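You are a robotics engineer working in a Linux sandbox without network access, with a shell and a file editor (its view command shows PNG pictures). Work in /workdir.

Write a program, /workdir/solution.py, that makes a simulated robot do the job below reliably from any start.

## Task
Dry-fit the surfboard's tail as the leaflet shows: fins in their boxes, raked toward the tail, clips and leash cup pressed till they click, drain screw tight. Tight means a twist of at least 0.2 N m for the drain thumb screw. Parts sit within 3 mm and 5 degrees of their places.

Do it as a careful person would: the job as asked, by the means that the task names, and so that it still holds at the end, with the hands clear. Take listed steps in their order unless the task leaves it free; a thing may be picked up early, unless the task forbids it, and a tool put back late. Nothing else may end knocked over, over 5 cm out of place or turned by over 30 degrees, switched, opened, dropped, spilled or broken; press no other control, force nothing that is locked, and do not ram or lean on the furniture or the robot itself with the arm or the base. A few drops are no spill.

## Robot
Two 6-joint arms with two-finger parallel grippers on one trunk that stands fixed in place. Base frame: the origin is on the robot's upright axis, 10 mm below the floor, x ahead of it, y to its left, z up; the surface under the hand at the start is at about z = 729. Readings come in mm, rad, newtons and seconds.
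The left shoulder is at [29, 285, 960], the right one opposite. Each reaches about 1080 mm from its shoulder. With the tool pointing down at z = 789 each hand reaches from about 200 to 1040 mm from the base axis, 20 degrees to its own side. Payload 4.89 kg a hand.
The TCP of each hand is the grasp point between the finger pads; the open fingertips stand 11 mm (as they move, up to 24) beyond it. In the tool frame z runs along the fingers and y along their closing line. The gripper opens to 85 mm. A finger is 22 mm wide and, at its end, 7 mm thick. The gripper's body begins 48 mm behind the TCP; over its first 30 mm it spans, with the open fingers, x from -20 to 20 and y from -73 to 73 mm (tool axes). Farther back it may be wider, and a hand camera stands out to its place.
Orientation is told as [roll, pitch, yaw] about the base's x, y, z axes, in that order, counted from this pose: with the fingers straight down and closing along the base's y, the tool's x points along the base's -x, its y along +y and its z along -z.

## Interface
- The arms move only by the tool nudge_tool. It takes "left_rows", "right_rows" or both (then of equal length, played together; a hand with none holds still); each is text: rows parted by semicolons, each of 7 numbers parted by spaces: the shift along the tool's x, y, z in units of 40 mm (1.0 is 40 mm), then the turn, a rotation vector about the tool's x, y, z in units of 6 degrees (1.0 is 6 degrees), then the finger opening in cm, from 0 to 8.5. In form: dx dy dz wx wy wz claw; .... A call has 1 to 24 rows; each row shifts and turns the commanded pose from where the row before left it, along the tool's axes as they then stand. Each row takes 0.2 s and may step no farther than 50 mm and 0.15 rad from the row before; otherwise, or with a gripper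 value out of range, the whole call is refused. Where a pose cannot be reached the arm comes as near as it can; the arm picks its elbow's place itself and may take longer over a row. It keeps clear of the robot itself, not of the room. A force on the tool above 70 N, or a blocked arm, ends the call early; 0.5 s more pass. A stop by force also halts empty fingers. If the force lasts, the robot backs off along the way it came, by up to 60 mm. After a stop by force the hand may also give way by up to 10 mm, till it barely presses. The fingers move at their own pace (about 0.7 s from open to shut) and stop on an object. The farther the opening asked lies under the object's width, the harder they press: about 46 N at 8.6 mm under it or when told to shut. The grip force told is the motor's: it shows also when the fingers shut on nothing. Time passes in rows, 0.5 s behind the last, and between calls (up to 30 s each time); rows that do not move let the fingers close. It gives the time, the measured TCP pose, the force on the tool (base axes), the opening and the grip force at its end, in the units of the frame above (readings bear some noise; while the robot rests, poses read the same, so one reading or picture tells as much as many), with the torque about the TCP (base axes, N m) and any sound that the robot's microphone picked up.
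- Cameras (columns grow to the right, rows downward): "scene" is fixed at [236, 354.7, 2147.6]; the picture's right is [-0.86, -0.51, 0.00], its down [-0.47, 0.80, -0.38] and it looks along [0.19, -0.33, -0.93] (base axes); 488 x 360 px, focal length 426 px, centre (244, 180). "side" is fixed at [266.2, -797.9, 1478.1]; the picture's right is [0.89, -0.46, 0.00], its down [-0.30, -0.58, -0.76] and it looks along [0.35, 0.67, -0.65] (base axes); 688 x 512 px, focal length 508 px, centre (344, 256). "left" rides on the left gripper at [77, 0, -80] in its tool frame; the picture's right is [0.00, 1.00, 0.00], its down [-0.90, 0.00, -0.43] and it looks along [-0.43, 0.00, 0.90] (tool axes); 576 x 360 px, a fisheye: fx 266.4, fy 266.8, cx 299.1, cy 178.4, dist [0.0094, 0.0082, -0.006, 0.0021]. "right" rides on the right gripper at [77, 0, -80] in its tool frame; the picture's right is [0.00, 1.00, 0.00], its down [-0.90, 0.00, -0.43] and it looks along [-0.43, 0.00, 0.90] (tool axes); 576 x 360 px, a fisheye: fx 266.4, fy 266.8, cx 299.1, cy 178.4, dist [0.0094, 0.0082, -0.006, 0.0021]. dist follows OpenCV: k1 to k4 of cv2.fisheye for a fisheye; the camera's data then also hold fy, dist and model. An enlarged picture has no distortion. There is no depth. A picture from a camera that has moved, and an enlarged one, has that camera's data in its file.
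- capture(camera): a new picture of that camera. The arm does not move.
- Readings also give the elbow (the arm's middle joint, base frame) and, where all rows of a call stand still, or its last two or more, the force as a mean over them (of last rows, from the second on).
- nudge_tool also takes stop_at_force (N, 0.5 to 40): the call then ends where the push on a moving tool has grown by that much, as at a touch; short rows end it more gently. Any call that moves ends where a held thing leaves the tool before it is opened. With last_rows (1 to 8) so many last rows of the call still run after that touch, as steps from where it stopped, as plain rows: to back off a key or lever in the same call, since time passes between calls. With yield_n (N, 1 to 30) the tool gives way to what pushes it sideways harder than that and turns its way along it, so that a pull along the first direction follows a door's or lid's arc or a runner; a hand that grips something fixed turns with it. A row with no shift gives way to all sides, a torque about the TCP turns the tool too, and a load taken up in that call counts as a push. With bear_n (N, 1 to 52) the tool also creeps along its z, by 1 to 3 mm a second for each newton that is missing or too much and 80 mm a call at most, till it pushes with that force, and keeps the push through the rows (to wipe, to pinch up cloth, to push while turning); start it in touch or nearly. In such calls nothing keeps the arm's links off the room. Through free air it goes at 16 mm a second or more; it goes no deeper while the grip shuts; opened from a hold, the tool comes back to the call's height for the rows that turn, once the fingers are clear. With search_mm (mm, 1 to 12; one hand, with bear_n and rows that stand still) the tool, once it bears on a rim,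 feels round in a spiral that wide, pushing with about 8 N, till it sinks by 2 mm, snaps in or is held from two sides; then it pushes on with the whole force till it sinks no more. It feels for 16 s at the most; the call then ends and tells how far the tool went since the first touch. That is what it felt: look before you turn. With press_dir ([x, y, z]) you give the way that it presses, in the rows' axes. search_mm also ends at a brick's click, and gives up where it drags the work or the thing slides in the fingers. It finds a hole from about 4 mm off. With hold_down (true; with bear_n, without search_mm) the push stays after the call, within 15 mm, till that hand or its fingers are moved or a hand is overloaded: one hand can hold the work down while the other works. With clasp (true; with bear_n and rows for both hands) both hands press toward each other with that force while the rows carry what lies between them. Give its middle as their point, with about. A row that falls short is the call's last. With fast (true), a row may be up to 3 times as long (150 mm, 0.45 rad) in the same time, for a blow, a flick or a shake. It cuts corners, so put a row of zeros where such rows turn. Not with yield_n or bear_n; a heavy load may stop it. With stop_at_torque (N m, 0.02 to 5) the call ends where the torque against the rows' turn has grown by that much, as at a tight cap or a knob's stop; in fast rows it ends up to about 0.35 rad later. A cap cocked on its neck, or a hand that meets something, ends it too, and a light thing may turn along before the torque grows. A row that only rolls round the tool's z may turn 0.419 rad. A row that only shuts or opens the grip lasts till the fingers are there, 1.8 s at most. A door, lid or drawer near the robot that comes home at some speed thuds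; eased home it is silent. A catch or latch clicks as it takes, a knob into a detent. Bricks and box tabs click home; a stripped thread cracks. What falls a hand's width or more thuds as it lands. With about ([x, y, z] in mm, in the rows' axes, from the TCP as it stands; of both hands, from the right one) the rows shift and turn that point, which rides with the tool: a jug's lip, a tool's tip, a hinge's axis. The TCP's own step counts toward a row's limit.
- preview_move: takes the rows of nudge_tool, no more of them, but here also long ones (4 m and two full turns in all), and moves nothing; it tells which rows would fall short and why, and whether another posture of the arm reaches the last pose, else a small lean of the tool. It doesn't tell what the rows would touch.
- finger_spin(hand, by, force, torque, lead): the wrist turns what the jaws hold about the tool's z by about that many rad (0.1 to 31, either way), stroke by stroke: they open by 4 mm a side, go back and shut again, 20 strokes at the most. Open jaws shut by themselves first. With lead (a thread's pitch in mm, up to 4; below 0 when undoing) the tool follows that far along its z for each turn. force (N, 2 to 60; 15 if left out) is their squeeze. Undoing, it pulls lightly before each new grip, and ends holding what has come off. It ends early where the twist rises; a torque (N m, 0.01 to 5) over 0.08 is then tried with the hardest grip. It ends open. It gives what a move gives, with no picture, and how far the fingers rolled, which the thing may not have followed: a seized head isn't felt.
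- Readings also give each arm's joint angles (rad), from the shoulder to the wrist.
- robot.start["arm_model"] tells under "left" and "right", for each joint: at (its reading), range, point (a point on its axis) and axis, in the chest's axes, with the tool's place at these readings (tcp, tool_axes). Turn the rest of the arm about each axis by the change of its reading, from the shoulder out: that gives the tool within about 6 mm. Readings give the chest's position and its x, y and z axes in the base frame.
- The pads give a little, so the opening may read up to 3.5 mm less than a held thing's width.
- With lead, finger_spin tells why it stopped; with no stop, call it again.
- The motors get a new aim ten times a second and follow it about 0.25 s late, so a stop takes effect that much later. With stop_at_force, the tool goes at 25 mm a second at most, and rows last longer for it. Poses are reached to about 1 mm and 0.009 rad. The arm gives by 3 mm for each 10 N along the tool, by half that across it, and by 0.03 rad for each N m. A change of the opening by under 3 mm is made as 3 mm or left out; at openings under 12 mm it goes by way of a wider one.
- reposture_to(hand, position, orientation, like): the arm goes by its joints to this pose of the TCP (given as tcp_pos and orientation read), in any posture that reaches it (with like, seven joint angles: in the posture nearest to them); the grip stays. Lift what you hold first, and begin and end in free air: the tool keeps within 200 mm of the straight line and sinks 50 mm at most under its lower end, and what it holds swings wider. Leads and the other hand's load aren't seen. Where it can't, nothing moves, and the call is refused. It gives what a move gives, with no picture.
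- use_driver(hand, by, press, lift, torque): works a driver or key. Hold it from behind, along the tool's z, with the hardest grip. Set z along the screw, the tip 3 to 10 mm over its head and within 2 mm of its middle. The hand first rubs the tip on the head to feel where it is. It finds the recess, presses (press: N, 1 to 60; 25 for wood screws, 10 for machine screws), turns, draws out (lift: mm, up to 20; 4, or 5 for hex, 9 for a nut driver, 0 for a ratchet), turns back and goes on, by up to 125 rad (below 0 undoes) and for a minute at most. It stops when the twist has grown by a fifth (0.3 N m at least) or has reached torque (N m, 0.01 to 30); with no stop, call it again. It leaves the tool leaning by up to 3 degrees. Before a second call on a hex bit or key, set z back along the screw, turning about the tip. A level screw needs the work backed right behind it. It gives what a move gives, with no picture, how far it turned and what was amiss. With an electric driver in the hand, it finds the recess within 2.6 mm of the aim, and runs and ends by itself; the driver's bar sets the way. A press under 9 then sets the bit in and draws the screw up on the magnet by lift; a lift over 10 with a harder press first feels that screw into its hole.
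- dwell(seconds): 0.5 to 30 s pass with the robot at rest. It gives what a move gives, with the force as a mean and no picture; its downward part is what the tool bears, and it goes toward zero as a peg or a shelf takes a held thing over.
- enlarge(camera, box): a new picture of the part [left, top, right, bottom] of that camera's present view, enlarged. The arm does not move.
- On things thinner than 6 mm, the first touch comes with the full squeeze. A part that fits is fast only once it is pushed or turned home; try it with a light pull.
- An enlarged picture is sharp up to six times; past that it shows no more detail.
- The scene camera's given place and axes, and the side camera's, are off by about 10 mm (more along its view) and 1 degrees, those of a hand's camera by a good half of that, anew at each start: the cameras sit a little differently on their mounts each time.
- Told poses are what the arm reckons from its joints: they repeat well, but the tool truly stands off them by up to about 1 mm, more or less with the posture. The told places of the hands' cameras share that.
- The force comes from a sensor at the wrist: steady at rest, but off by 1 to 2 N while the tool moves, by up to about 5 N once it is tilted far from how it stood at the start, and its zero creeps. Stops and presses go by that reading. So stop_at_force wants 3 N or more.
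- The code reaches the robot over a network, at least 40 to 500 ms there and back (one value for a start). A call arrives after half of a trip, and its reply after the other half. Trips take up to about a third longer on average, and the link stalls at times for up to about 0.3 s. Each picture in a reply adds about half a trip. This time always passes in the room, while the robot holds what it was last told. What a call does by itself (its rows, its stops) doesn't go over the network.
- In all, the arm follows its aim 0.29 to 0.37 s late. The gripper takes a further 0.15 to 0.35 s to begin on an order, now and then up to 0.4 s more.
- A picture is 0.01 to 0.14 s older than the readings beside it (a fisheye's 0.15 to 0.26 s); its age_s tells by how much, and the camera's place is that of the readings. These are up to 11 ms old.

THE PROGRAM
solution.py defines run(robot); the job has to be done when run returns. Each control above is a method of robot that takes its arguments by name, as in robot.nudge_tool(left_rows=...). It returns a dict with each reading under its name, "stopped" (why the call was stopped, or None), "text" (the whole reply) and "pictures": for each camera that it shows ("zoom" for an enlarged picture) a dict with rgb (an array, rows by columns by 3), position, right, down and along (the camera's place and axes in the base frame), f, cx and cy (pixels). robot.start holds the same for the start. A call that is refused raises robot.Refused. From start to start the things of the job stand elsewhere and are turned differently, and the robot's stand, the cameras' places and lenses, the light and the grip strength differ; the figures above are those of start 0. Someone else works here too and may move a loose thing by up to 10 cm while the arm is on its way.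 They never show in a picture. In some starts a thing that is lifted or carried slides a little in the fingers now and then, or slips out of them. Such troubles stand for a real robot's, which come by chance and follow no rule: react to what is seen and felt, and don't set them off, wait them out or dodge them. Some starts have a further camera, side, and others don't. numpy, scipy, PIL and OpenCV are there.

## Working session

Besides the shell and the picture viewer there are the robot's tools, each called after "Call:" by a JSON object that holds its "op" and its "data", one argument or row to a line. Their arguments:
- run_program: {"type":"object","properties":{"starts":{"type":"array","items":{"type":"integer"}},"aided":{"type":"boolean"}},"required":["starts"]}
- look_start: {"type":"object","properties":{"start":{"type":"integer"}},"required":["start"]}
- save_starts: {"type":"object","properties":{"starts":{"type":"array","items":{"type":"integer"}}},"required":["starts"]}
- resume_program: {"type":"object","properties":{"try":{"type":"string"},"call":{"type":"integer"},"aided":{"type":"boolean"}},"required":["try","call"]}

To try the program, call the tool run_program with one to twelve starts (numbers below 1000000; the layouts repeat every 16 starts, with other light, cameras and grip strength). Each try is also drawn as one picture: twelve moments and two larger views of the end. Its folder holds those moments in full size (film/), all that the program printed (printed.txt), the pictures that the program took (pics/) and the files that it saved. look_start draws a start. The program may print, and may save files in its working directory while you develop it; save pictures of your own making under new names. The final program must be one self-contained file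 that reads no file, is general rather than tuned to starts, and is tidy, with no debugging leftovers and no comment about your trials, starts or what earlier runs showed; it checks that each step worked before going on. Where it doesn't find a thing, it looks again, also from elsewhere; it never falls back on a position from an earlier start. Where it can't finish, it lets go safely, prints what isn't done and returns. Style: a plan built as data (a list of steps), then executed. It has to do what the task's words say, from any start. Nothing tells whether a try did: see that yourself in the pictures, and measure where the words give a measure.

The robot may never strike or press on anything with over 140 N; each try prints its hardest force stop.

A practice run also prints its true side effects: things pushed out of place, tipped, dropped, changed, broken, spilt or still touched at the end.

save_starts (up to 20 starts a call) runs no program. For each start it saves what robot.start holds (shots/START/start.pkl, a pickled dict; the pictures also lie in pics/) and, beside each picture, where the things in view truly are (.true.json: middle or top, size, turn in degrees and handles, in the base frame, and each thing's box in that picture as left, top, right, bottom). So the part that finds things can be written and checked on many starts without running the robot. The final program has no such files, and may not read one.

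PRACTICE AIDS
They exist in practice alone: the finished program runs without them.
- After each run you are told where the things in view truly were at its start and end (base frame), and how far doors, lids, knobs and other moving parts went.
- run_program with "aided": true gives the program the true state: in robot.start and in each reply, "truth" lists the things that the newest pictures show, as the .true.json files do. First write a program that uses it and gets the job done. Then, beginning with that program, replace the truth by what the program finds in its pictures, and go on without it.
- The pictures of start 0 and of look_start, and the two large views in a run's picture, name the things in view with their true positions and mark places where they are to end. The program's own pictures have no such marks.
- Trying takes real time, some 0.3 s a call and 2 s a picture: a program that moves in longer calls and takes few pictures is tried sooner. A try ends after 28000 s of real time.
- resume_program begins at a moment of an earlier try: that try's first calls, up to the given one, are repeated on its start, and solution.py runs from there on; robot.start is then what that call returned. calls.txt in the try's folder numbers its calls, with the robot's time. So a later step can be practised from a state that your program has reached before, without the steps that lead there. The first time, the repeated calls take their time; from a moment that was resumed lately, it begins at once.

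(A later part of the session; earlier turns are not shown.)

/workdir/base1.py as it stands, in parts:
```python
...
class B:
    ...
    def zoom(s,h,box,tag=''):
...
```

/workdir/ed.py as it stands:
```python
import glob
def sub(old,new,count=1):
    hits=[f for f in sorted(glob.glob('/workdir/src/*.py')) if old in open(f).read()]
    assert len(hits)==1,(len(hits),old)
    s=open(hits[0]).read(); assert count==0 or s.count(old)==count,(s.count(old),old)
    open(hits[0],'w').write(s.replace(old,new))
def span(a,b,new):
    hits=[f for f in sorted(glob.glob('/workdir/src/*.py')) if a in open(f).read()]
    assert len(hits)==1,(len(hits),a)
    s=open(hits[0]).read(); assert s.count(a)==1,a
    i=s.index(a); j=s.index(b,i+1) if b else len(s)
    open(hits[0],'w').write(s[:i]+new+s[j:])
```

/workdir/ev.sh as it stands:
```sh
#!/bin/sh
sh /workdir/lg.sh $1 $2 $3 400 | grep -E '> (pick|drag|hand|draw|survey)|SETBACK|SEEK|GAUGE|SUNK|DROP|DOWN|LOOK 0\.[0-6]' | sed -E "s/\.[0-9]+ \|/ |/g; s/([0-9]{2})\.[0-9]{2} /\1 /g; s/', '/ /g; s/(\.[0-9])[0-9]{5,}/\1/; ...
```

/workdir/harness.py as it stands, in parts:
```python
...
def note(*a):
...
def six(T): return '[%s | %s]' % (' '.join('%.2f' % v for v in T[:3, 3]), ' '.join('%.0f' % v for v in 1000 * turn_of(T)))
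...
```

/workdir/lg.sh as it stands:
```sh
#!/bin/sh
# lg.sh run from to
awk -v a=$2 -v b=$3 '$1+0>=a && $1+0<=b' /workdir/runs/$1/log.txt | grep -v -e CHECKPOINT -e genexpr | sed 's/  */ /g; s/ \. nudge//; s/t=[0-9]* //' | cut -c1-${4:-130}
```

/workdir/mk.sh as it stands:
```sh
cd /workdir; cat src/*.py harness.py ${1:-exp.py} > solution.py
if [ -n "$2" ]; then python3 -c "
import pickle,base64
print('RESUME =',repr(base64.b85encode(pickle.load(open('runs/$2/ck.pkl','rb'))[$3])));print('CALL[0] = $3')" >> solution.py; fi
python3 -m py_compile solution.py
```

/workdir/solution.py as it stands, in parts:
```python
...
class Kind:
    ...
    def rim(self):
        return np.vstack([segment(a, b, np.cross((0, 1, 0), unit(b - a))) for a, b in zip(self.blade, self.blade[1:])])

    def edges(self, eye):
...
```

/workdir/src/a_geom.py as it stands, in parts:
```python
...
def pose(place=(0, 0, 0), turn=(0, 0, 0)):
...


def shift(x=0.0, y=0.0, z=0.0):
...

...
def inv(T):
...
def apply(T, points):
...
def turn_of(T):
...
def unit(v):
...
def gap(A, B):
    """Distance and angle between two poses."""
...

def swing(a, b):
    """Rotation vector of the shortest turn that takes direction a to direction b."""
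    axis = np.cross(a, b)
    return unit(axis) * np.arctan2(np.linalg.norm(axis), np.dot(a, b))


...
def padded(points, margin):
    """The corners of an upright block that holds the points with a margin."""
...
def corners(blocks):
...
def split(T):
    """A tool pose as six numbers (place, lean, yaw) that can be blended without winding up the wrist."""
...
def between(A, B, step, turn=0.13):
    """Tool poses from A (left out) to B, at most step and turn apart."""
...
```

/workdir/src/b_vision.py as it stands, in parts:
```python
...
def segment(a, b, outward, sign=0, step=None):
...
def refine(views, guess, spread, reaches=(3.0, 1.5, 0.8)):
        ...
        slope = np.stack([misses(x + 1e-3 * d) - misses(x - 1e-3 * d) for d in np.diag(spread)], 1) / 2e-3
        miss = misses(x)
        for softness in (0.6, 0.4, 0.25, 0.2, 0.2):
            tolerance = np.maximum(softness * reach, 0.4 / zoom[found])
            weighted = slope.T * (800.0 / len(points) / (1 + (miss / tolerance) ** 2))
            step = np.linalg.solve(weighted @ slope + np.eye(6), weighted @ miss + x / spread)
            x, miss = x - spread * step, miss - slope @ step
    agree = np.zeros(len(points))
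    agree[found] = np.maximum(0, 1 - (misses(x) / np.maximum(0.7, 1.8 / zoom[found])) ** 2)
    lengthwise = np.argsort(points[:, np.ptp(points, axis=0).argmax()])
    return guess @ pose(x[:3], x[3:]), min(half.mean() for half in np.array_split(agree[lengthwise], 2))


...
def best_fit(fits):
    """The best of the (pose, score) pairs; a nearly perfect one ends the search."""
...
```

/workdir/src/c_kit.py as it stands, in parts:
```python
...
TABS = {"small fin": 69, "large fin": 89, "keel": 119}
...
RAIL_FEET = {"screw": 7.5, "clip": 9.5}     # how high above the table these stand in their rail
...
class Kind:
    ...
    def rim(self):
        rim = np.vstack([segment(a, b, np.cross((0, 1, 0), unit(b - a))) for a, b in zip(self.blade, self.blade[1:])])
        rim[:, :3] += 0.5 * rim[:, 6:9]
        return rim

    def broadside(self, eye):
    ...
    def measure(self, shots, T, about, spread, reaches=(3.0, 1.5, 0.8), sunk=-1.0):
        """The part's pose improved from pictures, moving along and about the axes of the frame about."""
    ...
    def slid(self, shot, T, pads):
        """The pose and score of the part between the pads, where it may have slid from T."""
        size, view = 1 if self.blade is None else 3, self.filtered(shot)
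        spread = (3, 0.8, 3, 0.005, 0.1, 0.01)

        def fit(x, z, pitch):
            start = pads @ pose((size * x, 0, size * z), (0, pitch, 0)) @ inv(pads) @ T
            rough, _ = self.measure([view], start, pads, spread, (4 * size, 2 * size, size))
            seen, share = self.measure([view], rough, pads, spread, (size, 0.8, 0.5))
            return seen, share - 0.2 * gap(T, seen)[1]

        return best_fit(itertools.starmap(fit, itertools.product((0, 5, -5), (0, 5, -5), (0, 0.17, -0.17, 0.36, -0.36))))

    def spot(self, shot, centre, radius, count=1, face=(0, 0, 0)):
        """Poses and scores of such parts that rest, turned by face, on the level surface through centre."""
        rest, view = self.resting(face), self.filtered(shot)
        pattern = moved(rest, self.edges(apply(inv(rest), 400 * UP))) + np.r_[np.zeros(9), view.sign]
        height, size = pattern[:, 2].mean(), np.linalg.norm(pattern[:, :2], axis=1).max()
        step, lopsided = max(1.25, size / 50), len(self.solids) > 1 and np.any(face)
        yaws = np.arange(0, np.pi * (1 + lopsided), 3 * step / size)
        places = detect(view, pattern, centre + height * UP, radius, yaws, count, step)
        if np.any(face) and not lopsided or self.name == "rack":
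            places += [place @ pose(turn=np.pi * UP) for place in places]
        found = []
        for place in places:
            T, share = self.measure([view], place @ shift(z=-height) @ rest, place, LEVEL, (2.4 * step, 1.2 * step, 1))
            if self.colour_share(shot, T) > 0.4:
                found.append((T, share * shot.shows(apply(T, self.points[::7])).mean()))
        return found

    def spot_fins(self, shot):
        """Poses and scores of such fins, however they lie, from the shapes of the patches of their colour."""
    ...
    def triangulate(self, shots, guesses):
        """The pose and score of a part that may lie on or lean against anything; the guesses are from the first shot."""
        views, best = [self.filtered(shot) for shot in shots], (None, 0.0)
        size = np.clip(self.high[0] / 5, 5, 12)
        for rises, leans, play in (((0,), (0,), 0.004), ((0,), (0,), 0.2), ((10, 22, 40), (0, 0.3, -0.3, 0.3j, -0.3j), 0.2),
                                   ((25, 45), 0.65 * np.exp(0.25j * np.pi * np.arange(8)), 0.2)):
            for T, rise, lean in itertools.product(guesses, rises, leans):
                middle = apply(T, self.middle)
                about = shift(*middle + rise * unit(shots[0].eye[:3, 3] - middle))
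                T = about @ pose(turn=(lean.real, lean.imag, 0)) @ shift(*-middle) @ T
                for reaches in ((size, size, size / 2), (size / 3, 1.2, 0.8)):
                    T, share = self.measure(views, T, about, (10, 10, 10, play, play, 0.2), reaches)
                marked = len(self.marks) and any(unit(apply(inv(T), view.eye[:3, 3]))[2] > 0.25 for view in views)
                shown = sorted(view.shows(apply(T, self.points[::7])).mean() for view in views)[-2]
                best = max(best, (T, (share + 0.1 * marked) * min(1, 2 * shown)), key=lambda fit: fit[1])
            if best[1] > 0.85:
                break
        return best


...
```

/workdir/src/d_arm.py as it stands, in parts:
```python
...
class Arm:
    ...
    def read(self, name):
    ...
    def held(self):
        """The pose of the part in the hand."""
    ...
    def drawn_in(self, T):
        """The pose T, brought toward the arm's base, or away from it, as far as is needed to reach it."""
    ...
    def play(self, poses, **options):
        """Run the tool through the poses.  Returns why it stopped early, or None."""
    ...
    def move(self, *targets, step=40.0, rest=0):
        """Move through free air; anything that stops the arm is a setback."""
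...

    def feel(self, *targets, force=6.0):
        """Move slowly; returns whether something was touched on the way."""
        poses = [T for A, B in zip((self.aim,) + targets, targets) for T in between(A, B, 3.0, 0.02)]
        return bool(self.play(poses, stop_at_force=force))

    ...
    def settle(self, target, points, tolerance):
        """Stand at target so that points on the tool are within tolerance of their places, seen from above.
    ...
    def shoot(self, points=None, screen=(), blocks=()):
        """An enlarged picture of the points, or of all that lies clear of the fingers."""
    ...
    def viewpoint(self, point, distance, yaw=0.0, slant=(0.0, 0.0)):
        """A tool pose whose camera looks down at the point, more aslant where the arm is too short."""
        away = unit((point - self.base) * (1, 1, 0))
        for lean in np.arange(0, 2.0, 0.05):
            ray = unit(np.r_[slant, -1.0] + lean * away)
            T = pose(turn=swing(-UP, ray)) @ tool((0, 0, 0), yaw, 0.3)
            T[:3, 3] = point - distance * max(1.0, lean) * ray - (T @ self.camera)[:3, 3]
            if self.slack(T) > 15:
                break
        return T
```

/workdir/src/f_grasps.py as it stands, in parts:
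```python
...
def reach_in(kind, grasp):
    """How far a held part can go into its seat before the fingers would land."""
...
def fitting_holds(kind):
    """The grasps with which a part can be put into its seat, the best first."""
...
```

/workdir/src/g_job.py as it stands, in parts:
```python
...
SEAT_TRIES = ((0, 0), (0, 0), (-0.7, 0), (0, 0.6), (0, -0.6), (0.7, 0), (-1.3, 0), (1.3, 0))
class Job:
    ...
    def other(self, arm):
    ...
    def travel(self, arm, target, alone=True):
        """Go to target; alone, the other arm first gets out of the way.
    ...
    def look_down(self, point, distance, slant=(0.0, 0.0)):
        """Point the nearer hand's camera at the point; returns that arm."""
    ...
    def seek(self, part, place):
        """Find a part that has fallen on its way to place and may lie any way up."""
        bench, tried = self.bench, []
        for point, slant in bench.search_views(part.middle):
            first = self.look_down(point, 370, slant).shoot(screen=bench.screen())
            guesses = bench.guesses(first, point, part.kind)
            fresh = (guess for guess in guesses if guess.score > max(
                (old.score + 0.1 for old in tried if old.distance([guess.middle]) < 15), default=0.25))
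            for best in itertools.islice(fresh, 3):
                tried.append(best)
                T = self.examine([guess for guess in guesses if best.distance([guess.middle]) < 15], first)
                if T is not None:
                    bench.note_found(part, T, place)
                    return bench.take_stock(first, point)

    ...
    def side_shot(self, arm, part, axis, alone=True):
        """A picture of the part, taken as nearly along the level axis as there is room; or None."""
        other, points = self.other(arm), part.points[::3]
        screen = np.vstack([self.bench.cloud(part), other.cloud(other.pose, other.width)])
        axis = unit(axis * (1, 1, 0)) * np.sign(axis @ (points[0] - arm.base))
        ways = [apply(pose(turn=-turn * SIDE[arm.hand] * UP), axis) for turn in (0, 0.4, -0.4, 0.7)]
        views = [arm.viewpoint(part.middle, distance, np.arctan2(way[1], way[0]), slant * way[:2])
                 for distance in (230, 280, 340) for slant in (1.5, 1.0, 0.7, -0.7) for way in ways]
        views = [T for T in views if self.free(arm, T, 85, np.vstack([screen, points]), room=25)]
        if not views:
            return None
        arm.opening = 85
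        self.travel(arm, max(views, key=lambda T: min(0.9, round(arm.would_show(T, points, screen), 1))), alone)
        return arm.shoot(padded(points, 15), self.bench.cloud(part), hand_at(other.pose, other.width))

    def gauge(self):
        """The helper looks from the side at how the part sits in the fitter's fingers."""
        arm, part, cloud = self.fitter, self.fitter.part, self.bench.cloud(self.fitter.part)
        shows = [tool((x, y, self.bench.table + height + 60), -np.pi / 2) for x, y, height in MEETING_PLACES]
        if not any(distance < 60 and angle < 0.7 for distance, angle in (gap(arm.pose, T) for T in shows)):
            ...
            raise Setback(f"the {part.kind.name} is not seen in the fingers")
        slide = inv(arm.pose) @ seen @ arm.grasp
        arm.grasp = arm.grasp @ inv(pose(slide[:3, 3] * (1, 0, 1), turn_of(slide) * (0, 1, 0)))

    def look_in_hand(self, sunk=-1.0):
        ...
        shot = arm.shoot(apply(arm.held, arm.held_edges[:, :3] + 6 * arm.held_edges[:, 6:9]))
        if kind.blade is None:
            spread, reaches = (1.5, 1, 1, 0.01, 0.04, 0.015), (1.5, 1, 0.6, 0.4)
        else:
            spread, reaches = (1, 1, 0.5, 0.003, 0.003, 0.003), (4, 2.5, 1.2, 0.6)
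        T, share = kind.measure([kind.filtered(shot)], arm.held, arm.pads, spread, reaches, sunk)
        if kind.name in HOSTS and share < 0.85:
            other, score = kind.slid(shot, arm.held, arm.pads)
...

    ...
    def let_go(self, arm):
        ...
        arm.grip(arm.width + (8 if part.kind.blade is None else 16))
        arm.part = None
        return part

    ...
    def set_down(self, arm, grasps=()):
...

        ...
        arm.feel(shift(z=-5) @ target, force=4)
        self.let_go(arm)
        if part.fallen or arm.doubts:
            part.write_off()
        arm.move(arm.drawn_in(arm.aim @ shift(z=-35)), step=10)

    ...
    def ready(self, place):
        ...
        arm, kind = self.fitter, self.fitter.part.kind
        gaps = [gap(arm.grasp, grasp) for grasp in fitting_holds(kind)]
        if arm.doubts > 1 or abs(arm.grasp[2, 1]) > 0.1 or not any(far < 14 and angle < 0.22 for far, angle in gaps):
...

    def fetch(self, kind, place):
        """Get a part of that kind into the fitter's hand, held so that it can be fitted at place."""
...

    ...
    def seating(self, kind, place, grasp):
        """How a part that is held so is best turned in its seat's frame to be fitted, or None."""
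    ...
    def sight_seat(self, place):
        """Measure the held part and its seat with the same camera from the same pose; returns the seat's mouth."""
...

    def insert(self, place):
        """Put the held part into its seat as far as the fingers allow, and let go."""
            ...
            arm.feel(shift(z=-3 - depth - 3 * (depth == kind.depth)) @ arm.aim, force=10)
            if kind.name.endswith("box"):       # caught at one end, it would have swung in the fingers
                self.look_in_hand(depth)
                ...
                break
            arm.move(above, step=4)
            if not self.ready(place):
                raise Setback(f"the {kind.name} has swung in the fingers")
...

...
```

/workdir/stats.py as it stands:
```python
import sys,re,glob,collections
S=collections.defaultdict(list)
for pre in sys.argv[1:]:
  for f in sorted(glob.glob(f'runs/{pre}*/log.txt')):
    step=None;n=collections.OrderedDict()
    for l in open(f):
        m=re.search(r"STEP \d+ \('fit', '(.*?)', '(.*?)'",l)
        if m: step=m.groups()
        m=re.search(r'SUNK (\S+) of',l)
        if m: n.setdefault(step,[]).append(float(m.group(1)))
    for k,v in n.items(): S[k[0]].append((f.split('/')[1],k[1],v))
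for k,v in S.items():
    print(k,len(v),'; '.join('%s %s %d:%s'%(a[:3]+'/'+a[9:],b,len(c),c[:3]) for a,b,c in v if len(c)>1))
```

```bash
cd /workdir && sh lg.sh 033_start1 255 533 | grep -E 'STEP|GAUGE|HAND|SEAT|SUNK|SETB' | head -48 | cut -c1-80; echo; sh lg.sh 036_start1 640 800 | grep -E 'STEP|GAUGE|HAND|SEAT|SUNK|SETB'| cut -c1-80
```

```text
255 STEP 10 ('fit', 'keel', 'middle', 'inspect')
276 GAUGE 0.88 [-1.68 -1.96 0.45 | -7 -2 8]
280 HAND 0.96 [0.51 -0.32 -0.20 | 0 0 -0]
288 SUNK 6.9 of 13.8
292 HAND 0.79 [1.71 0.13 -0.13 | 0 1 0]
299 SUNK 7.7 of 13.8
302 HAND 0.77 [0.02 0.11 -0.17 | -0 0 -0]
307 SUNK 7.5 of 13.8
310 HAND 0.80 [0.20 -0.24 -0.19 | 0 0 -0]
314 SUNK 7.1 of 13.8
317 HAND 0.81 [-0.50 -0.10 -0.20 | -0 0 -0]
327 SUNK 6.5 of 13.8
330 HAND 0.81 [0.23 -0.42 -0.18 | 0 0 -0]
336 SUNK 7.2 of 13.8
339 HAND 0.85 [0.19 0.55 -0.19 | -0 0 0]
349 SUNK 6.1 of 13.8
352 HAND 0.85 [-0.22 -0.08 -0.22 | 0 0 -0]
360 SUNK 7.0 of 13.8
361 SETBACK the keel does not go into its seat
362 STEP 10 ('fit', 'keel', 'middle', 'inspect')
365 GAUGE 0.89 [-2.32 -1.32 1.04 | 2 102 4]
368 HAND 0.97 [0.30 0.35 -0.23 | -0 0 0]
379 SUNK 13.2 of 13.8
384 STEP 11 ('fit', 'large fin', 'front right', 'inspect')
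404 GAUGE 0.88 [-0.20 -1.53 0.83 | 4 -3 7]
408 HAND 0.96 [-0.02 -0.35 0.11 | 0 -0 -1]
413 SUNK 14.2 of 13.8
418 STEP 12 ('fit', 'large fin', 'front left', 'inspect')
438 GAUGE 0.88 [-0.65 -1.68 1.16 | 5 -9 3]
442 HAND 0.96 [0.02 -0.54 -0.06 | 1 0 -1]
453 SUNK 13.9 of 13.8
459 STEP 13 ('fit', 'small fin', 'rear right', 'inspect')
479 GAUGE 0.83 [0.36 -1.22 0.48 | 2 -7 16]
483 HAND 0.96 [-0.49 -0.25 -0.28 | -0 0 0]
496 SUNK 14.1 of 13.8
501 STEP 14 ('fit', 'small fin', 'rear left', 'inspect')
521 GAUGE 0.82 [-0.48 -0.58 0.40 | 2 -23 16]
524 HAND 0.92 [-0.83 -0.22 -0.30 | 0 0 -0]
528 SUNK 13.9 of 13.8
533 STEP 15 ('fit', 'clip', 'front left', 'click')

654 GAUGE 0.82 [2.02 0.09 2.56 | 3 2 -2]
658 HAND 0.95 [-1.28 -0.19 -0.02 | -0 -0 -1]
659 SEAT 0.96 [-0.36 0.29 0.17 | 0 1 -2] lean 0.00
668 SUNK 15.4 of 13.8
672 STEP 12 ('fit', 'large fin', 'front left', 'inspect')
682 SETBACK the right arm was held up: staged drop: the held thing left the tool
684 STEP 12 ('fit', 'large fin', 'front left', 'inspect')
730 GAUGE 0.86 [1.11 0.99 2.45 | 9 10 -6]
735 HAND 0.94 [-2.00 -0.81 -0.25 | 0 -0 -0]
736 SEAT 0.96 [-0.19 -1.22 -0.03 | 0 0 2] lean 0.00
740 SUNK 3.8 of 13.8
746 GAUGE 0.84 [1.29 1.92 0.23 | -1 41 -1]
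751 HAND 0.91 [-1.62 0.25 -0.21 | -0 0 0]
752 SEAT 0.95 [0.27 -1.40 0.00 | 0 0 0] lean 0.00
759 SUNK 5.6 of 13.8
765 GAUGE 0.83 [1.26 1.20 -0.37 | 8 71 -4]
771 HAND 0.85 [-1.52 0.17 -0.19 | -0 0 1]
772 SEAT 0.96 [0.43 -1.56 -0.05 | 0 0 0] lean 0.00
777 SUNK 3.7 of 13.8
781 GAUGE 0.86 [1.24 0.94 0.23 | 8 67 -2]
786 HAND 0.81 [-1.81 -0.09 -0.22 | -0 0 1]
787 SEAT 0.95 [0.43 -1.56 0.02 | 0 0 -0] lean 0.00
795 SUNK 4.3 of 13.8
```

```bash
cd /workdir && python3 stats.py 030 033 2>&1 | tail -20 | cut -c1-200; grep -h SUNK runs/03[03]_*/log.txt | awk '$5>13' | awk '{printf "%s ", $3}'
```

```text
short box 29 
medium box 29 030/2 front left 2:[0.5, 9.7]; 033/2 front left 2:[1.1, 10.4]
long box 15 
collar 14 030/3 drain 2:[0.7, 11.3]
cup 14 030/4 leash 2:[1.1, 9.2]
screw 14 030/11 drain 2:[1.7, 5.0]
keel 14 033/1 middle 9:[6.9, 7.7, 7.5]
large fin 25 030/11 front left 2:[0.4, 11.9]; 033/15 front right 48:[7.0, 7.0, 7.8]
small fin 22 
clip 53 030/12 front left 4:[2.1, 2.9, 1.6]; 030/12 middle 2:[2.4, 9.6]; 030/5 front left 8:[1.9, 1.8, 1.4]; 030/5 front right 6:[1.3, 1.5, 1.9]; 030/9 front right 2:[2.7, 10.5]; 033/1 front right 6:[
14.5 13.3 13.4 13.7 13.7 13.6 13.8 13.9 12.1 12.4 0.4 11.9 12.7 12.2 12.7 14.1 14.4 14.0 13.5 13.6 14.0 14.0 12.3 14.5 13.8 14.9 14.6 14.9 12.3 12.8 12.9 12.8 12.4 13.2 14.6 14.5 13.6 13.8 12.7 13.3 12.3 12.7 12.8 13.5 13.3 13.0 13.6 13.0 13.6 13.9 13.7 13.6 13.9 13.9 14.5 14.2 6.9 7.7 7.5 7.1 6.5 7.2 6.1 7.0 13.2 14.2 13.9 14.1 13.9 13.5 13.4 13.0 13.8 14.1 13.5 7.0 7.0 7.8 7.3 7.0 7.2 7.3 7.4 7.7 7.5 7.9 8.2 7.4 7.8 1.9 7.7 7.6 7.1 7.6 7.9 7.8 8.2 7.5 7.6 8.0 7.6 7.9 7.9 7.8 7.7 7.9 8.4 7.4 8.0 7.8 7.8 8.3 8.0 8.0 7.9 7.4 7.3 6.8 7.3 7.4 7.6 7.7 7.3 13.3 12.9 13.2 13.4 13.4 14.1 14.6 14.6 14.5 15.2 14.8 12.0 13.1 12.8 12.4 12.8 
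```

View /workdir/runs/036_start1/film.png

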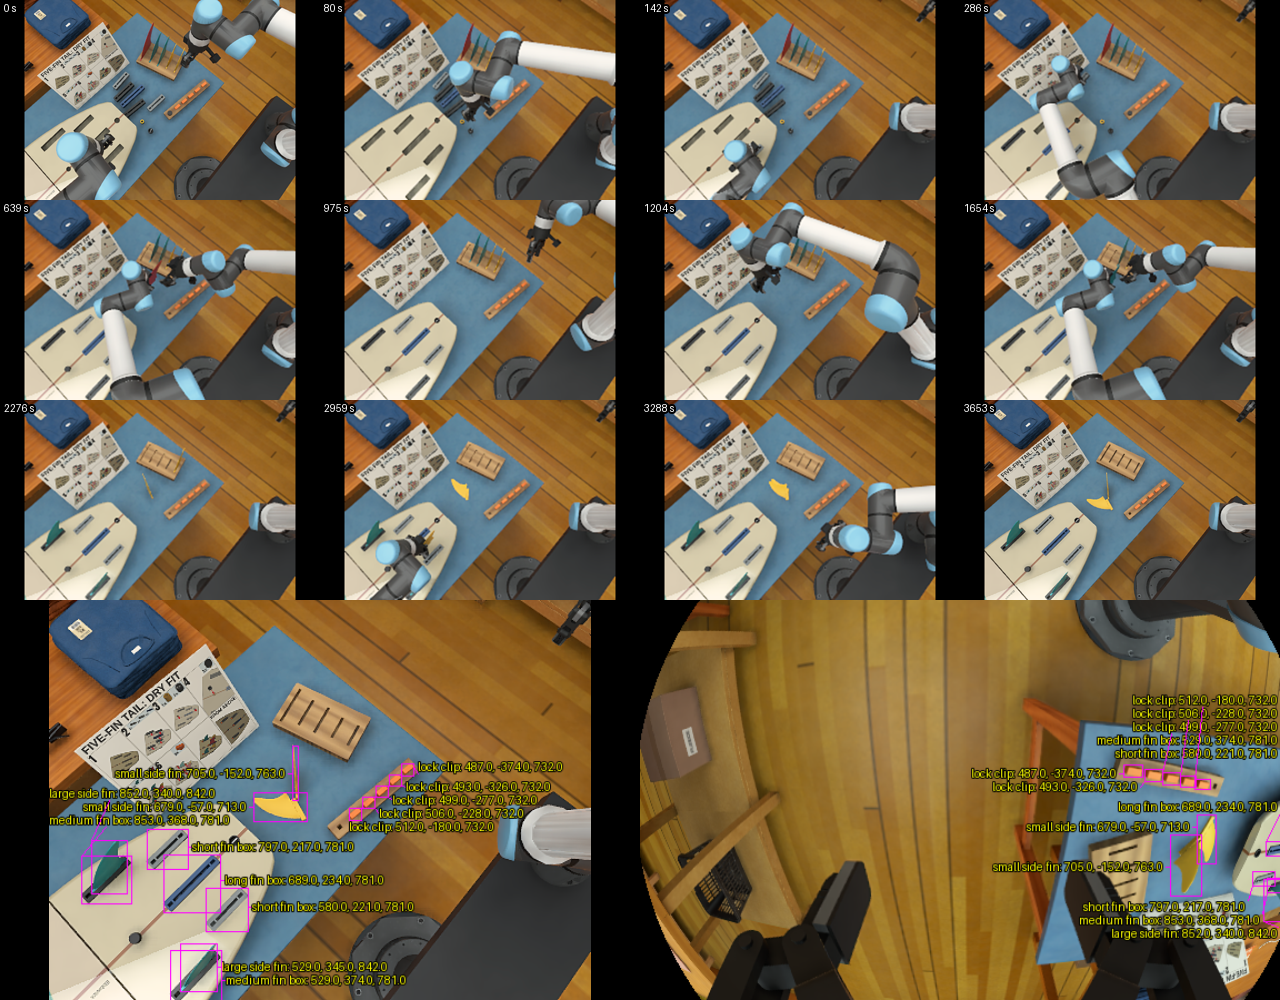

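```bash
cd /workdir && python3 - <<'E'
import glob,re,numpy as np
for r in sorted(glob.glob('runs/03[03]_*')):
    step='';o=[]
    for l in open(r+'/log.txt'):
        if ' STEP ' in l: step=l
        if 'GAUGE' in l and 'inspect' in step and '[' in l: o.append([float(v) for v in l.split('[')[1].replace('|','').replace(']','').split()])
    if o: print(r[5:],np.round(np.median(o,0),1),end='; ')
E
sh lg.sh 036_start1 736 742 | grep -v ' fit '
```

```text
030_start10 [-0.7  0.3  1.4 -4.5  0.5  6.5]; 030_start11 [ 0.8  1.9 -0.2 -6.  -8.   8. ]; 030_start12 [ 0.4  0.   1.6 -2.  -4.   0. ]; 030_start2 [ 4.2 -0.   1.6 -6.  10.  -3. ]; 030_start3 [ -0.1   1.7   1.8  -4.  -16.    2. ]; 030_start4 [-0.5 -0.3  2.   0.  -1.   1. ]; 030_start5 [ 0.2  0.1  1.2 -1.   1.  -3. ]; 030_start9 [-0.1  1.6  1.4 -6.  -8.   2. ]; 033_start0 [-0.1  1.9  0.2 -9.   6.   7. ]; 033_start1 [-0.6 -1.4  0.7  2.  -5.   7.5]; 033_start13 [ 1.4  0.8  2.  -4.  -4.  -2. ]; 033_start15 [-0.  -0.8 -0.2 -1.   5.  -2. ]; 033_start7 [ 0.1  0.3  1.3 -3.  -4.   6. ]; 033_start8 [-0.6  2.3  1.9 -3.  -9.   2. ]; 736 SEAT 0.96 [-0.19 -1.22 -0.03 | 0 0 2] lean 0.00
737 l [529.9 374.5 868.9] F [ 0.4 0.6 -1.4] w 6.1 
738 l [530.2 374.5 853.4] F [ 0.4 0.5 -0.8] w 6.1 
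739 l [529.7 375.2 853.5] F [ 0. 0.5 -1.8] w 6.1 
740 l stop=10 [529.6 374.7 847. ] F [ 0. 0.2 -1.6] w 6.1 TOUCH 
740 SUNK 3.8 of 13.8
741 l [530.6 375.9 853.7] F [ 0. 0.4 -1.8] w 6.1 
742 l [ 701.5 -149.1 881.2] F [-0.3 1.1 -1.4] w 6.1 
```

```bash
cd /workdir && python3 - <<'E'
exec(open('/workdir/ed.py').read())
sub('''        rim = np.vstack([segment(a, b, np.cross((0, 1, 0), unit(b - a))) for a, b in zip(self.blade, self.blade[1:])])
        rim[:, :3] += 0.5 * rim[:, 6:9]
        return rim
''','''        return np.vstack([segment(a, b, np.cross((0, 1, 0), unit(b - a))) for a, b in zip(self.blade, self.blade[1:])])
''')
sub('''np.maximum(0.7, 1.8 / zoom[found])''','''np.maximum(max(0.7, 0.6 * reach), 1.8 / zoom[found])''')
sub('''(size / 3, 1.2, 0.8)):''','''(size / 3, 1.2, 0.8) if self.blade is None else (4, 2.5)):''')
span('''    def insert(self, place):''','''            if kind.name.endswith("box"):''','''    def hover(self, frame, points):
        """Hold the part 3 mm over the frame, so that these points of it are right over their places."""
        arm = self.fitter
        above = shift(z=3) @ frame @ arm.grasp
        arm.move(arm.drawn_in(shift(z=15) @ above), step=20)
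        arm.settle(above, apply(inv(arm.grasp), points), 0.3)

    def toe_in(self, frame):
        """Dip the toe of a fin's tab into its slot, slide it to the slot's end and bring the heel down."""
        arm, toe = self.fitter, self.fitter.part.kind.body.high[0]
        tipped = pose((toe, 0, 5), (0, 4.5 / toe, 0)) @ shift(-toe, 0, -5)
        self.hover(frame @ shift(x=-3) @ tipped, [(toe, 0, 0)])
        if not arm.feel(shift(*-8 * frame[:3, 2]) @ arm.aim, force=4, step=1):
            arm.feel(shift(*6 * frame[:3, 0]) @ arm.aim, force=4, step=0.5)
            arm.feel(arm.aim @ inv(tipped @ arm.grasp) @ arm.grasp)

    def insert(self, place):
        """Put the held part into its seat as far as the fingers allow, and let go."""
        arm, part = self.fitter, self.fitter.part
        kind = part.kind
        foot = corners([(kind.solids[0].low, kind.solids[0].high * (1, 1, 0))])
        arm.clicked = False
        for offset in SEAT_TRIES:
            mouth, turn = self.sight_seat(place)
            frame, depth = mouth @ shift(*offset) @ turn, reach_in(kind, arm.grasp)
            self.hover(frame, foot) if kind.blade is None else self.toe_in(frame)
            rest = arm.held[2, 3] - mouth[2, 3] + depth + 3 * (depth == kind.depth)
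            arm.feel(shift(z=-rest) @ arm.aim, force=10)
''')
sub('''            arm.move(above, step=4)
''','''            arm.move(shift(z=mouth[2, 3] + 10 - arm.held[2, 3]) @ arm.aim, step=4)
''')
sub('''    def feel(self, *targets, force=6.0):
        """Move slowly; returns whether something was touched on the way."""
        poses = [T for A, B in zip((self.aim,) + targets, targets) for T in between(A, B, 3.0, 0.02)]
        return bool(self.play(poses, stop_at_force=force))''','''    def feel(self, target, force=6.0, step=3.0):
        """Move slowly; returns whether something was touched on the way."""
        return bool(self.play(between(self.aim, target, step, 0.02), stop_at_force=force))''')
E
sh lg.sh 036_start1 350 359 | grep -v ' fit '
```

```text
351 r [557.7 -60.1 968.3] F [ 0.6 -0.5 1.4] w 85.3 
353 r [ 520.3 -425. 942.2] F [-0.3 -2.7 -0.2] w 85.3 
355 r [ 376.7 -284.1 968. ] F [1. 0.2 1.3] w 85.3 
357 r [ 516.4 -651.4 941.9] F [-0.4 -2.9 0. ] w 85.3 
358 SETBACK the right arm cannot reach that far
358 STEP 10 ('fit', 'keel', 'middle', 'inspect')
358 > seek keel [863.59 -301.41 723.49 | -31 -40 1812] middle
359 r [ 875.9 -334.2 984.4] F [-0.2 -0.3 -0.3] w 85.3 
```

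```bash
cd /workdir && python3 - <<'E'
exec(open('/workdir/ed.py').read())
sub('''            self.hover(frame, foot) if kind.blade is None else self.toe_in(frame)
            rest = arm.held[2, 3] - mouth[2, 3] + depth + 3 * (depth == kind.depth)
            arm.feel(shift(z=-rest) @ arm.aim, force=10)
''','''            if kind.blade is None:
                self.hover(frame, foot)
                arm.feel(shift(z=-3 - depth - 3 * (depth == kind.depth)) @ arm.aim, force=10)
            else:
                self.toe_in(frame)
''')
sub('''        arm, toe = self.fitter, self.fitter.part.kind.body.high[0]
''','''        arm, (toe, _, depth) = self.fitter, self.fitter.part.kind.body.high
''')
sub('''            arm.feel(arm.aim @ inv(tipped @ arm.grasp) @ arm.grasp)
''','''            note('TOE', six(inv(frame @ tipped) @ arm.held))  #DBG
            if not arm.feel(arm.aim @ inv(tipped @ arm.grasp) @ arm.grasp):
                arm.feel(shift(z=2 - depth) @ arm.aim, force=10)
''')
sub('''        for lean in np.arange(0, 2.0, 0.05):''','''        for lean in sorted(np.arange(-0.8, 2.0, 0.05), key=abs):''')
sub('''more aslant where the arm is too short''','''at another slant where the arm needs that''')
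sub('''first = self.look_down(point, 370, slant)''','''first = self.look_down(point, 370 + 60 * slant.any(), slant)''')
E
(cat drop.py; echo "STOP=99; SEED=2") > d2.py; sh mk.sh d2.py 033_start1 255
```

```text
(no output)
```

Call:
{"op": "resume_program", "data": {
  "try": "033_start1",
  "call": 255
}}

```text
start 1: the program ran to its end; ended at 849 s after 106 calls; force stops 0; side effects: tail fin4 is still touched; picture: runs/037_start1/film.png
truly, at the start (base frame, mm): long fin box middle [738.0, -63.0, 722.0], turned -93.0 degrees; keel fin middle [871.0, -329.0, 804.0], turned 104.0 degrees; short fin box middle [614.0, -121.0, 722.0], turned -94.0 degrees; small side fin middle [673.0, -378.0, 776.0], turned 104.0 degrees; short fin box middle [849.0, -85.0, 722.0], turned -86.0 degrees; small side fin middle [722.0, -366.0, 776.0], turned 104.0 degrees; medium fin box middle [791.0, -50.0, 722.0], turned -91.0 degrees; large side fin middle [772.0, -355.0, 786.0], turned 104.0 degrees; medium fin box middle [681.0, -20.0, 722.0], turned -98.0 degrees; large side fin middle [821.0, -343.0, 786.0], turned 104.0 degrees; drain collar middle [599.0, 6.0, 722.0], turned -61.0 degrees; lock clip middle [487.0, -374.0, 732.0], turned -98.0 degrees; lock clip middle [493.0, -326.0, 732.0], turned -98.0 degrees; lock clip middle [499.0, -277.0, 732.0], turned -98.0 degrees; lock clip middle [506.0, -228.0, 732.0], turned -98.0 degrees; lock clip middle [512.0, -180.0, 732.0], turned -98.0 degrees
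truly, at the end (base frame, mm): long fin box middle [689.0, 234.0, 781.0], turned -91.0 degrees; keel fin middle [689.0, 207.0, 860.0], turned 89.0 degrees; short fin box middle [580.0, 220.0, 781.0], turned -91.0 degrees; small side fin middle [672.0, -378.0, 776.0], turned 104.0 degrees; short fin box middle [796.0, 217.0, 781.0], turned -91.0 degrees; small side fin middle [722.0, -366.0, 776.0], turned 104.0 degrees; medium fin box middle [852.0, 368.0, 781.0], turned -91.0 degrees; large side fin middle [772.0, -355.0, 786.0], turned 104.0 degrees; medium fin box middle [529.0, 373.0, 781.0], turned -91.0 degrees; large side fin middle [679.0, -142.0, 773.0], turned 158.0 degrees; drain collar middle [691.0, 410.0, 781.0], turned 7.0 degrees; lock clip middle [487.0, -374.0, 732.0], turned -98.0 degrees; lock clip middle [493.0, -326.0, 732.0], turned -98.0 degrees; lock clip middle [499.0, -277.0, 732.0], turned -98.0 degrees; lock clip middle [506.0, -228.0, 732.0], turned -98.0 degrees; lock clip middle [512.0, -180.0, 732.0], turned -98.0 degrees
FAILED 315 360 11 the left arm has met something
Traceback (most recent call last):
  File "solution.py", line 1657, in set_down
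    self.travel(arm, shift(z=25) @ target)
    ~~~~~~~~~~~^^^^^^^^^^^^^^^^^^^^^^^^^^^
  File "solution.py", line 1371, in travel
    arm.move(*min(routes, key=lambda route: route[:2])[2], target, rest=1)
    ~~~~~~~~^^^^^^^^^^^^^^^^^^^^^^^^^^^^^^^^^^^^^^^^^^^^^^^^^^^^^^^^^^^^^^
  File "solution.py", line 852, in move
    raise Setback(f"the {self.hand} arm has met something")
<run_path>.Setback: the left arm has met something

During handling of the above exception, another exception occurred:

Traceback (most recent call last):
  File "solution.py", line 1657, in set_down
    self.travel(arm, shift(z=25) @ target)
    ~~~~~~~~~~~^^^^^^^^^^^^^^^^^^^^^^^^^^^
  File "solution.py", line 1371, in travel
    arm.move(*min(routes, key=lambda route: route[:2])[2], target, rest=1)
    ~~~~~~~~^^^^^^^^^^^^^^^^^^^^^^^^^^^^^^^^^^^^^^^^^^^^^^^^^^^^^^^^^^^^^^
  File "solution.py", line 852, in move
    raise Setback(f"the {self.hand} arm has met something")
<run_path>.Setback: the left arm has met something
```

```bash
cd /workdir && sh ev.sh 037_start1 0 315; sh lg.sh 037_start1 305 312 | grep -v ' fit '; sh lg.sh 037_start1 322 360 | grep -v ' fit ' | tail -n +4 | head -60
```

```text
255 > draw_fin keel [863 -301 724 | -2 -4 1814]
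265 > hand_over right [700 -150 760 | 0 -2 1566] [7.19 -0.00 61 | -3123 0 345]
266 DROP keel [845 -300 834 | -26 -40 1801]
274 SEEK keel 0.96 [904 -283 715 | 1250 1168 1194] ['0.97 0.97']
274 > pick keel [904 -283 715 | 1250 1168 1194] right [61 24 6 | 1571 -0 0] 33.7
280 > hand_over right [700 -150 820 | 327 890 2934] [7.19 -0.00 61 | -3123 0 345]
296 GAUGE 0.88 [-0.79 -4.48 -3 | -4 6 2]
310 SUNK 13.1 of 13.8
315 > draw_fin large fin [813 -313 723 | 3 1 1813]
305 l [688.6 242.1 857.1] F [ 1.1 -0.1 -1.3] w 6.5 
306 l [688.9 241.7 857.6] F [ 1.2 0.1 -0.9] w 6.5 
307 l stop=4 [688.8 242.5 849.9] F [ 1.1 0. -1. ] w 6.5 
308 l stop=4 [689.3 245.9 849.8] F [ 0.8 -1. -0.7] w 6.5 TOUCH 
308 TOE [1.28 -0.13 -4.46 | 0 -0 2]
309 l stop=6.0 [689.7 241.5 845.8] F [ 0.1 -0.4 -1.1] w 6.5 
310 l stop=10 [689.7 241.7 837.2] F [-0.1 1.7 5.5] w 6.5 
310 SUNK 13.1 of 13.8
311 l [689.7 241.7 837.2] F [ 0.7 0.4 -0.4] w 22.8 
312 l [689.1 241.4 908.8] F [ 1. 0.2 -0.4] w 22.8 
325 r [ 836.1 -392.9 843. ] F [ 0.3 -4.2 -0.7] w 3.7 
326 r [ 836.1 -394.3 841.7] F [ 0.4 -3.4 -0.5] w 3.7 
326 > hand_over right [700.00 -150.00 760.45 | 1 -1 1571] [-0.10 -0.00 55.43 | -3123 0 345]
327 r [ 699.8 -233.5 858.3] F [ 1.3 -3.5 0.8] w 3.7 
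328 l [673.1 -66.5 909.2] F [ 0.5 0.2 -0.5] w 29.6 
329 l [ 698.5 -135. 888.9] F [ 0.7 0.9 -0.6] w 29.6 
330 l [ 700.1 -133.7 888.8] F [ 0.8 0.2 -0.7] w 29.6 
331 l stop=6 [ 700.3 -149.3 820.9] F [ 0.9 0.5 -0.1] w 29.6 
332 l stop=6 [ 700.1 -150.7 815.4] F [ 0.5 0.4 -0.3] w 29.6 
333 l [ 700. -150.6 815.3] F [1.1 0.5 0. ] w 6.1 
334 r [ 699.8 -233.8 858.4] F [ 0.9 -3.9 1.8] w 20.1 
335 r [ 700.1 -294.7 893.8] F [ 1.5 -4.1 0.7] w 20.1 
336 r [ 631.2 -218.6 952.9] F [ 2.2 -1. 3.1] w 85.3 
337 r [ 624.9 -211.5 935.2] F [ 1.5 -0.4 3.1] w 85.3 
338 GAUGE 0.87 [-1.80 -0.94 1.85 | 3 -2 -3]
338 > insert front right
339 r [ 401.1 -681.3 1119.3] F [-0.2 0.1 0.3] w 85.3 
340 r [ 399.8 -679.9 1120.6] F [0.4 0. 0.5] w 85.3 
340 ROUTES 0/134/122 0/147/121 0/131/101 100/225/201
341 l [723.8 -78.9 815.1] F [ 0.5 -0.1 -0.4] w 20.1 
341 DROP large fin [722.51 -78.02 758.24 | 75 -24 2291]
341 SETBACK the left arm was held up: staged drop: the held thing left the tool
342 l [723.8 -79.1 815.8] F [ 0.5 -0.1 1.9] w 4.1 
342 STEP 11 ('fit', 'large fin', 'front right', 'inspect')
343 l [ 699.9 -149.8 879.8] F [ 0.7 0.6 -0.6] w 4.1 
344 r [ 607. -260.6 1019.6] F [ 0.8 -1.8 2.6] w 85.3 
345 GAUGE 0.31 [34.73 3.55 39.93 | -12 -19 66]
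345 SETBACK the large fin is not seen in the fingers
346 l [ 699.9 -149.9 879.8] F [ 0.2 0.6 -0.5] w 4.1 
346 STEP 11 ('fit', 'large fin', 'front right', 'inspect')
346 > set_down left 
346 DOWN 0 True [676.04 -140.14 765.77 | 571 2871 -62]
347 r [ 401.7 -680.5 1120.8] F [-0.1 0.4 0.4] w 85.3 
348 r [ 400.4 -680.3 1119.9] F [0.5 0.2 0.3] w 85.3 
349 l [ 676.7 -141.6 809. ] F [-1.4 1.6 29.6] w 4.4 
349 SETBACK the left arm has met something
350 l [ 676.5 -140.6 808.8] F [1.3 0.3 3.8] w 4.4 
351 l [ 676.5 -140.6 808.8] F [1. 0.5 3.4] w 4.4 
351 STEP 11 ('fit', 'large fin', 'front right', 'inspect')
351 > set_down left 
351 DOWN 0 True [676.04 -140.14 765.77 | 571 2871 -62]
352 l [ 676.7 -140.7 804.8] F [ 0.5 1.8 28.9] w 4.8 
352 SETBACK the left arm has met something
353 l [ 676.2 -140.1 804.9] F [1.3 0.7 3.8] w 4.8 
354 l [ 676.2 -140.1 804.9] F [1.3 0.4 3.9] w 4.8 
354 STEP 11 ('fit', 'large fin', 'front right', 'inspect')
354 > set_down left 
354 DOWN 0 True [676.04 -140.14 765.77 | 571 2871 -62]
355 l [ 676.6 -140.5 804.4] F [-0.6 2. 25.4] w 4.8 
355 SETBACK the left arm has met something
356 l [ 675.4 -140. 804.2] F [1. 0.2 1.1] w 4.8 
357 l [ 675.4 -139.9 804.2] F [0.5 0. 0.5] w 4.8 
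357 STEP 11 ('fit', 'large fin', 'front right', 'inspect')
357 > set_down left 
357 DOWN 0 True [676.04 -140.14 765.77 | 571 2871 -62]
358 l [ 676.7 -141. 803.8] F [-1.7 1.7 22.9] w 4.8 
358 SETBACK the left arm has met something
359 l [ 676. -140.1 805.3] F [ 0.7 0.3 -1. ] w 4.8 
360 l [ 676. -140.1 805.6] F [ 0.7 0.2 -0.8] w 4.8 
360 > set_down left
```

```bash
cd /workdir && python3 - <<'E'
exec(open('/workdir/ed.py').read())
span('''        spread = (3, 0.8, 3, 0.005, 0.1, 0.01)''','''    def spot(self, shot''','''        spread = (3, 0.8 / size, 3, 0.005, 0.1, 0.01)
        slides = [pose((size * x, 0, size * z), (0, pitch, 0))
                  for x, z, pitch in itertools.product((0, 5, -5), (0, 5, -5), (0, 0.17, -0.17, 0.36, -0.36))]
        if self.blade is not None:
            slides += [planar(inv(pads) @ seen @ inv(T) @ pads) for seen, _ in self.spot_fins(shot)]

        def fit(slide):
            rough, _ = self.measure([view], pads @ slide @ inv(pads) @ T, pads, spread, (4 * size, 2 * size, size))
            seen, share = self.measure([view], rough, pads, spread, (size, 0.8, 0.5))
            return seen, share - 0.2 * gap(T, seen)[1]

        return best_fit(map(fit, slides))

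''')
sub('''def swing(a, b):''','''def planar(T):
    """The share of a motion that stays in the plane y = 0."""
    return pose(T[:3, 3] * (1, 0, 1), turn_of(T) * (0, 1, 0))


def swing(a, b):''')
sub('''        slide = inv(arm.pose) @ seen @ arm.grasp
        arm.grasp = arm.grasp @ inv(pose(slide[:3, 3] * (1, 0, 1), turn_of(slide) * (0, 1, 0)))
''','''        arm.grasp = arm.grasp @ inv(planar(inv(arm.pose) @ seen @ arm.grasp))
''')
sub('''arm.shoot(padded(points, 15), self.bench''','''arm.shoot(padded(points, 15 + part.kind.high[0] * (other.doubts > 0)), self.bench''')
span('''        gaps = [gap(arm.grasp, grasp) for grasp in fitting_holds(kind)]''','''    def fetch(self''','''
        def suits(reach, angle):
            gaps = np.array([gap(arm.grasp, grasp) for grasp in fitting_holds(kind)])
            return abs(arm.grasp[2, 1]) < 0.1 and (gaps < (reach, angle)).all(1).any()

        if arm.doubts > 1 or not suits(14, 0.22):
            return False
        if arm.doubts or kind.name in TABS or kind.name in RAIL_FEET and arm.part.fallen:
            self.gauge()
        return (suits(18, 0.4) and reach_in(kind, arm.grasp) >= (6 if kind.blade is None else kind.depth)
                and self.seating(kind, place, arm.grasp) is not None)

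''')
sub('''        self.travel(arm, shift(z=25) @ target)
        arm.feel(shift(z=-5) @ target, force=4)
''','''        unsure = 0.8 * max(kind.high - kind.low) * (arm.doubts > 0)
        self.travel(arm, shift(z=25 + unsure) @ target)
        arm.feel(shift(z=-5) @ target, force=4)
''')
sub('''        arm.part = None
        return part''','''        arm.part, arm.doubts = None, 0
        return part''')
sub('''        self.let_go(arm)
        if part.fallen or arm.doubts:
''','''        self.let_go(arm)
        if part.fallen or unsure:
''')
E
(cat drop.py; echo "STOP=99; SEED=2") > d2.py; sh mk.sh d2.py 037_start1 342; tail -3 runs/037_start1/calls.txt | cut -c1-80
```

```text
359 839.1 s nudge_tool
360 840.2 s nudge_tool
361 849.3 s nudge_tool
```

Call:
{"op": "resume_program", "data": {
  "try": "037_start1",
  "call": 342
}}

```text
start 1: the program ran to its end; ended at 3588 s after 1034 calls; force stops 0; side effects: none; picture: runs/038_start1/film.png
truly, at the start (base frame, mm): long fin box middle [738.0, -63.0, 722.0], turned -93.0 degrees; keel fin middle [871.0, -329.0, 804.0], turned 104.0 degrees; short fin box middle [614.0, -121.0, 722.0], turned -94.0 degrees; small side fin middle [673.0, -378.0, 776.0], turned 104.0 degrees; short fin box middle [849.0, -85.0, 722.0], turned -86.0 degrees; small side fin middle [722.0, -366.0, 776.0], turned 104.0 degrees; medium fin box middle [791.0, -50.0, 722.0], turned -91.0 degrees; large side fin middle [772.0, -355.0, 786.0], turned 104.0 degrees; medium fin box middle [681.0, -20.0, 722.0], turned -98.0 degrees; large side fin middle [821.0, -343.0, 786.0], turned 104.0 degrees; drain collar middle [599.0, 6.0, 722.0], turned -61.0 degrees; lock clip middle [487.0, -374.0, 732.0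], turned -98.0 degrees; lock clip middle [493.0, -326.0, 732.0], turned -98.0 degrees; lock clip middle [499.0, -277.0, 732.0], turned -98.0 degrees; lock clip middle [506.0, -228.0, 732.0], turned -98.0 degrees; lock clip middle [512.0, -180.0, 732.0], turned -98.0 degrees
truly, at the end (base frame, mm): long fin box middle [689.0, 233.0, 781.0], turned -91.0 degrees; keel fin middle [688.0, 207.0, 860.0], turned 89.0 degrees; short fin box middle [580.0, 221.0, 781.0], turned -91.0 degrees; small side fin middle [580.0, 193.0, 832.0], turned 89.0 degrees; short fin box middle [797.0, 217.0, 781.0], turned -91.0 degrees; small side fin middle [796.0, 190.0, 832.0], turned 89.0 degrees; medium fin box middle [852.0, 368.0, 781.0], turned -91.0 degrees; large side fin middle [529.0, 345.0, 842.0], turned 89.0 degrees; medium fin box middle [529.0, 373.0, 781.0], turned -91.0 degrees; large side fin middle [852.0, 340.0, 842.0], turned 89.0 degrees; lock clip middle [690.0, 303.0, 795.0], turned 89.0 degrees; lock clip middle [797.0, 262.0, 795.0], turned 89.0 degrees; lock clip middle [581.0, 265.0, 795.0], turned -91.0 degrees; lock clip middle [853.0, 423.0, 795.0], turned -91.0 degrees; lock clip middle [530.0, 428.0, 795.0], turned 89.0 degrees; leash cup middle [686.0, 91.0, 781.0], turned -92.0 degrees
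1:96 1:82 2:312 1:77 1:85 1:109 1:65
```

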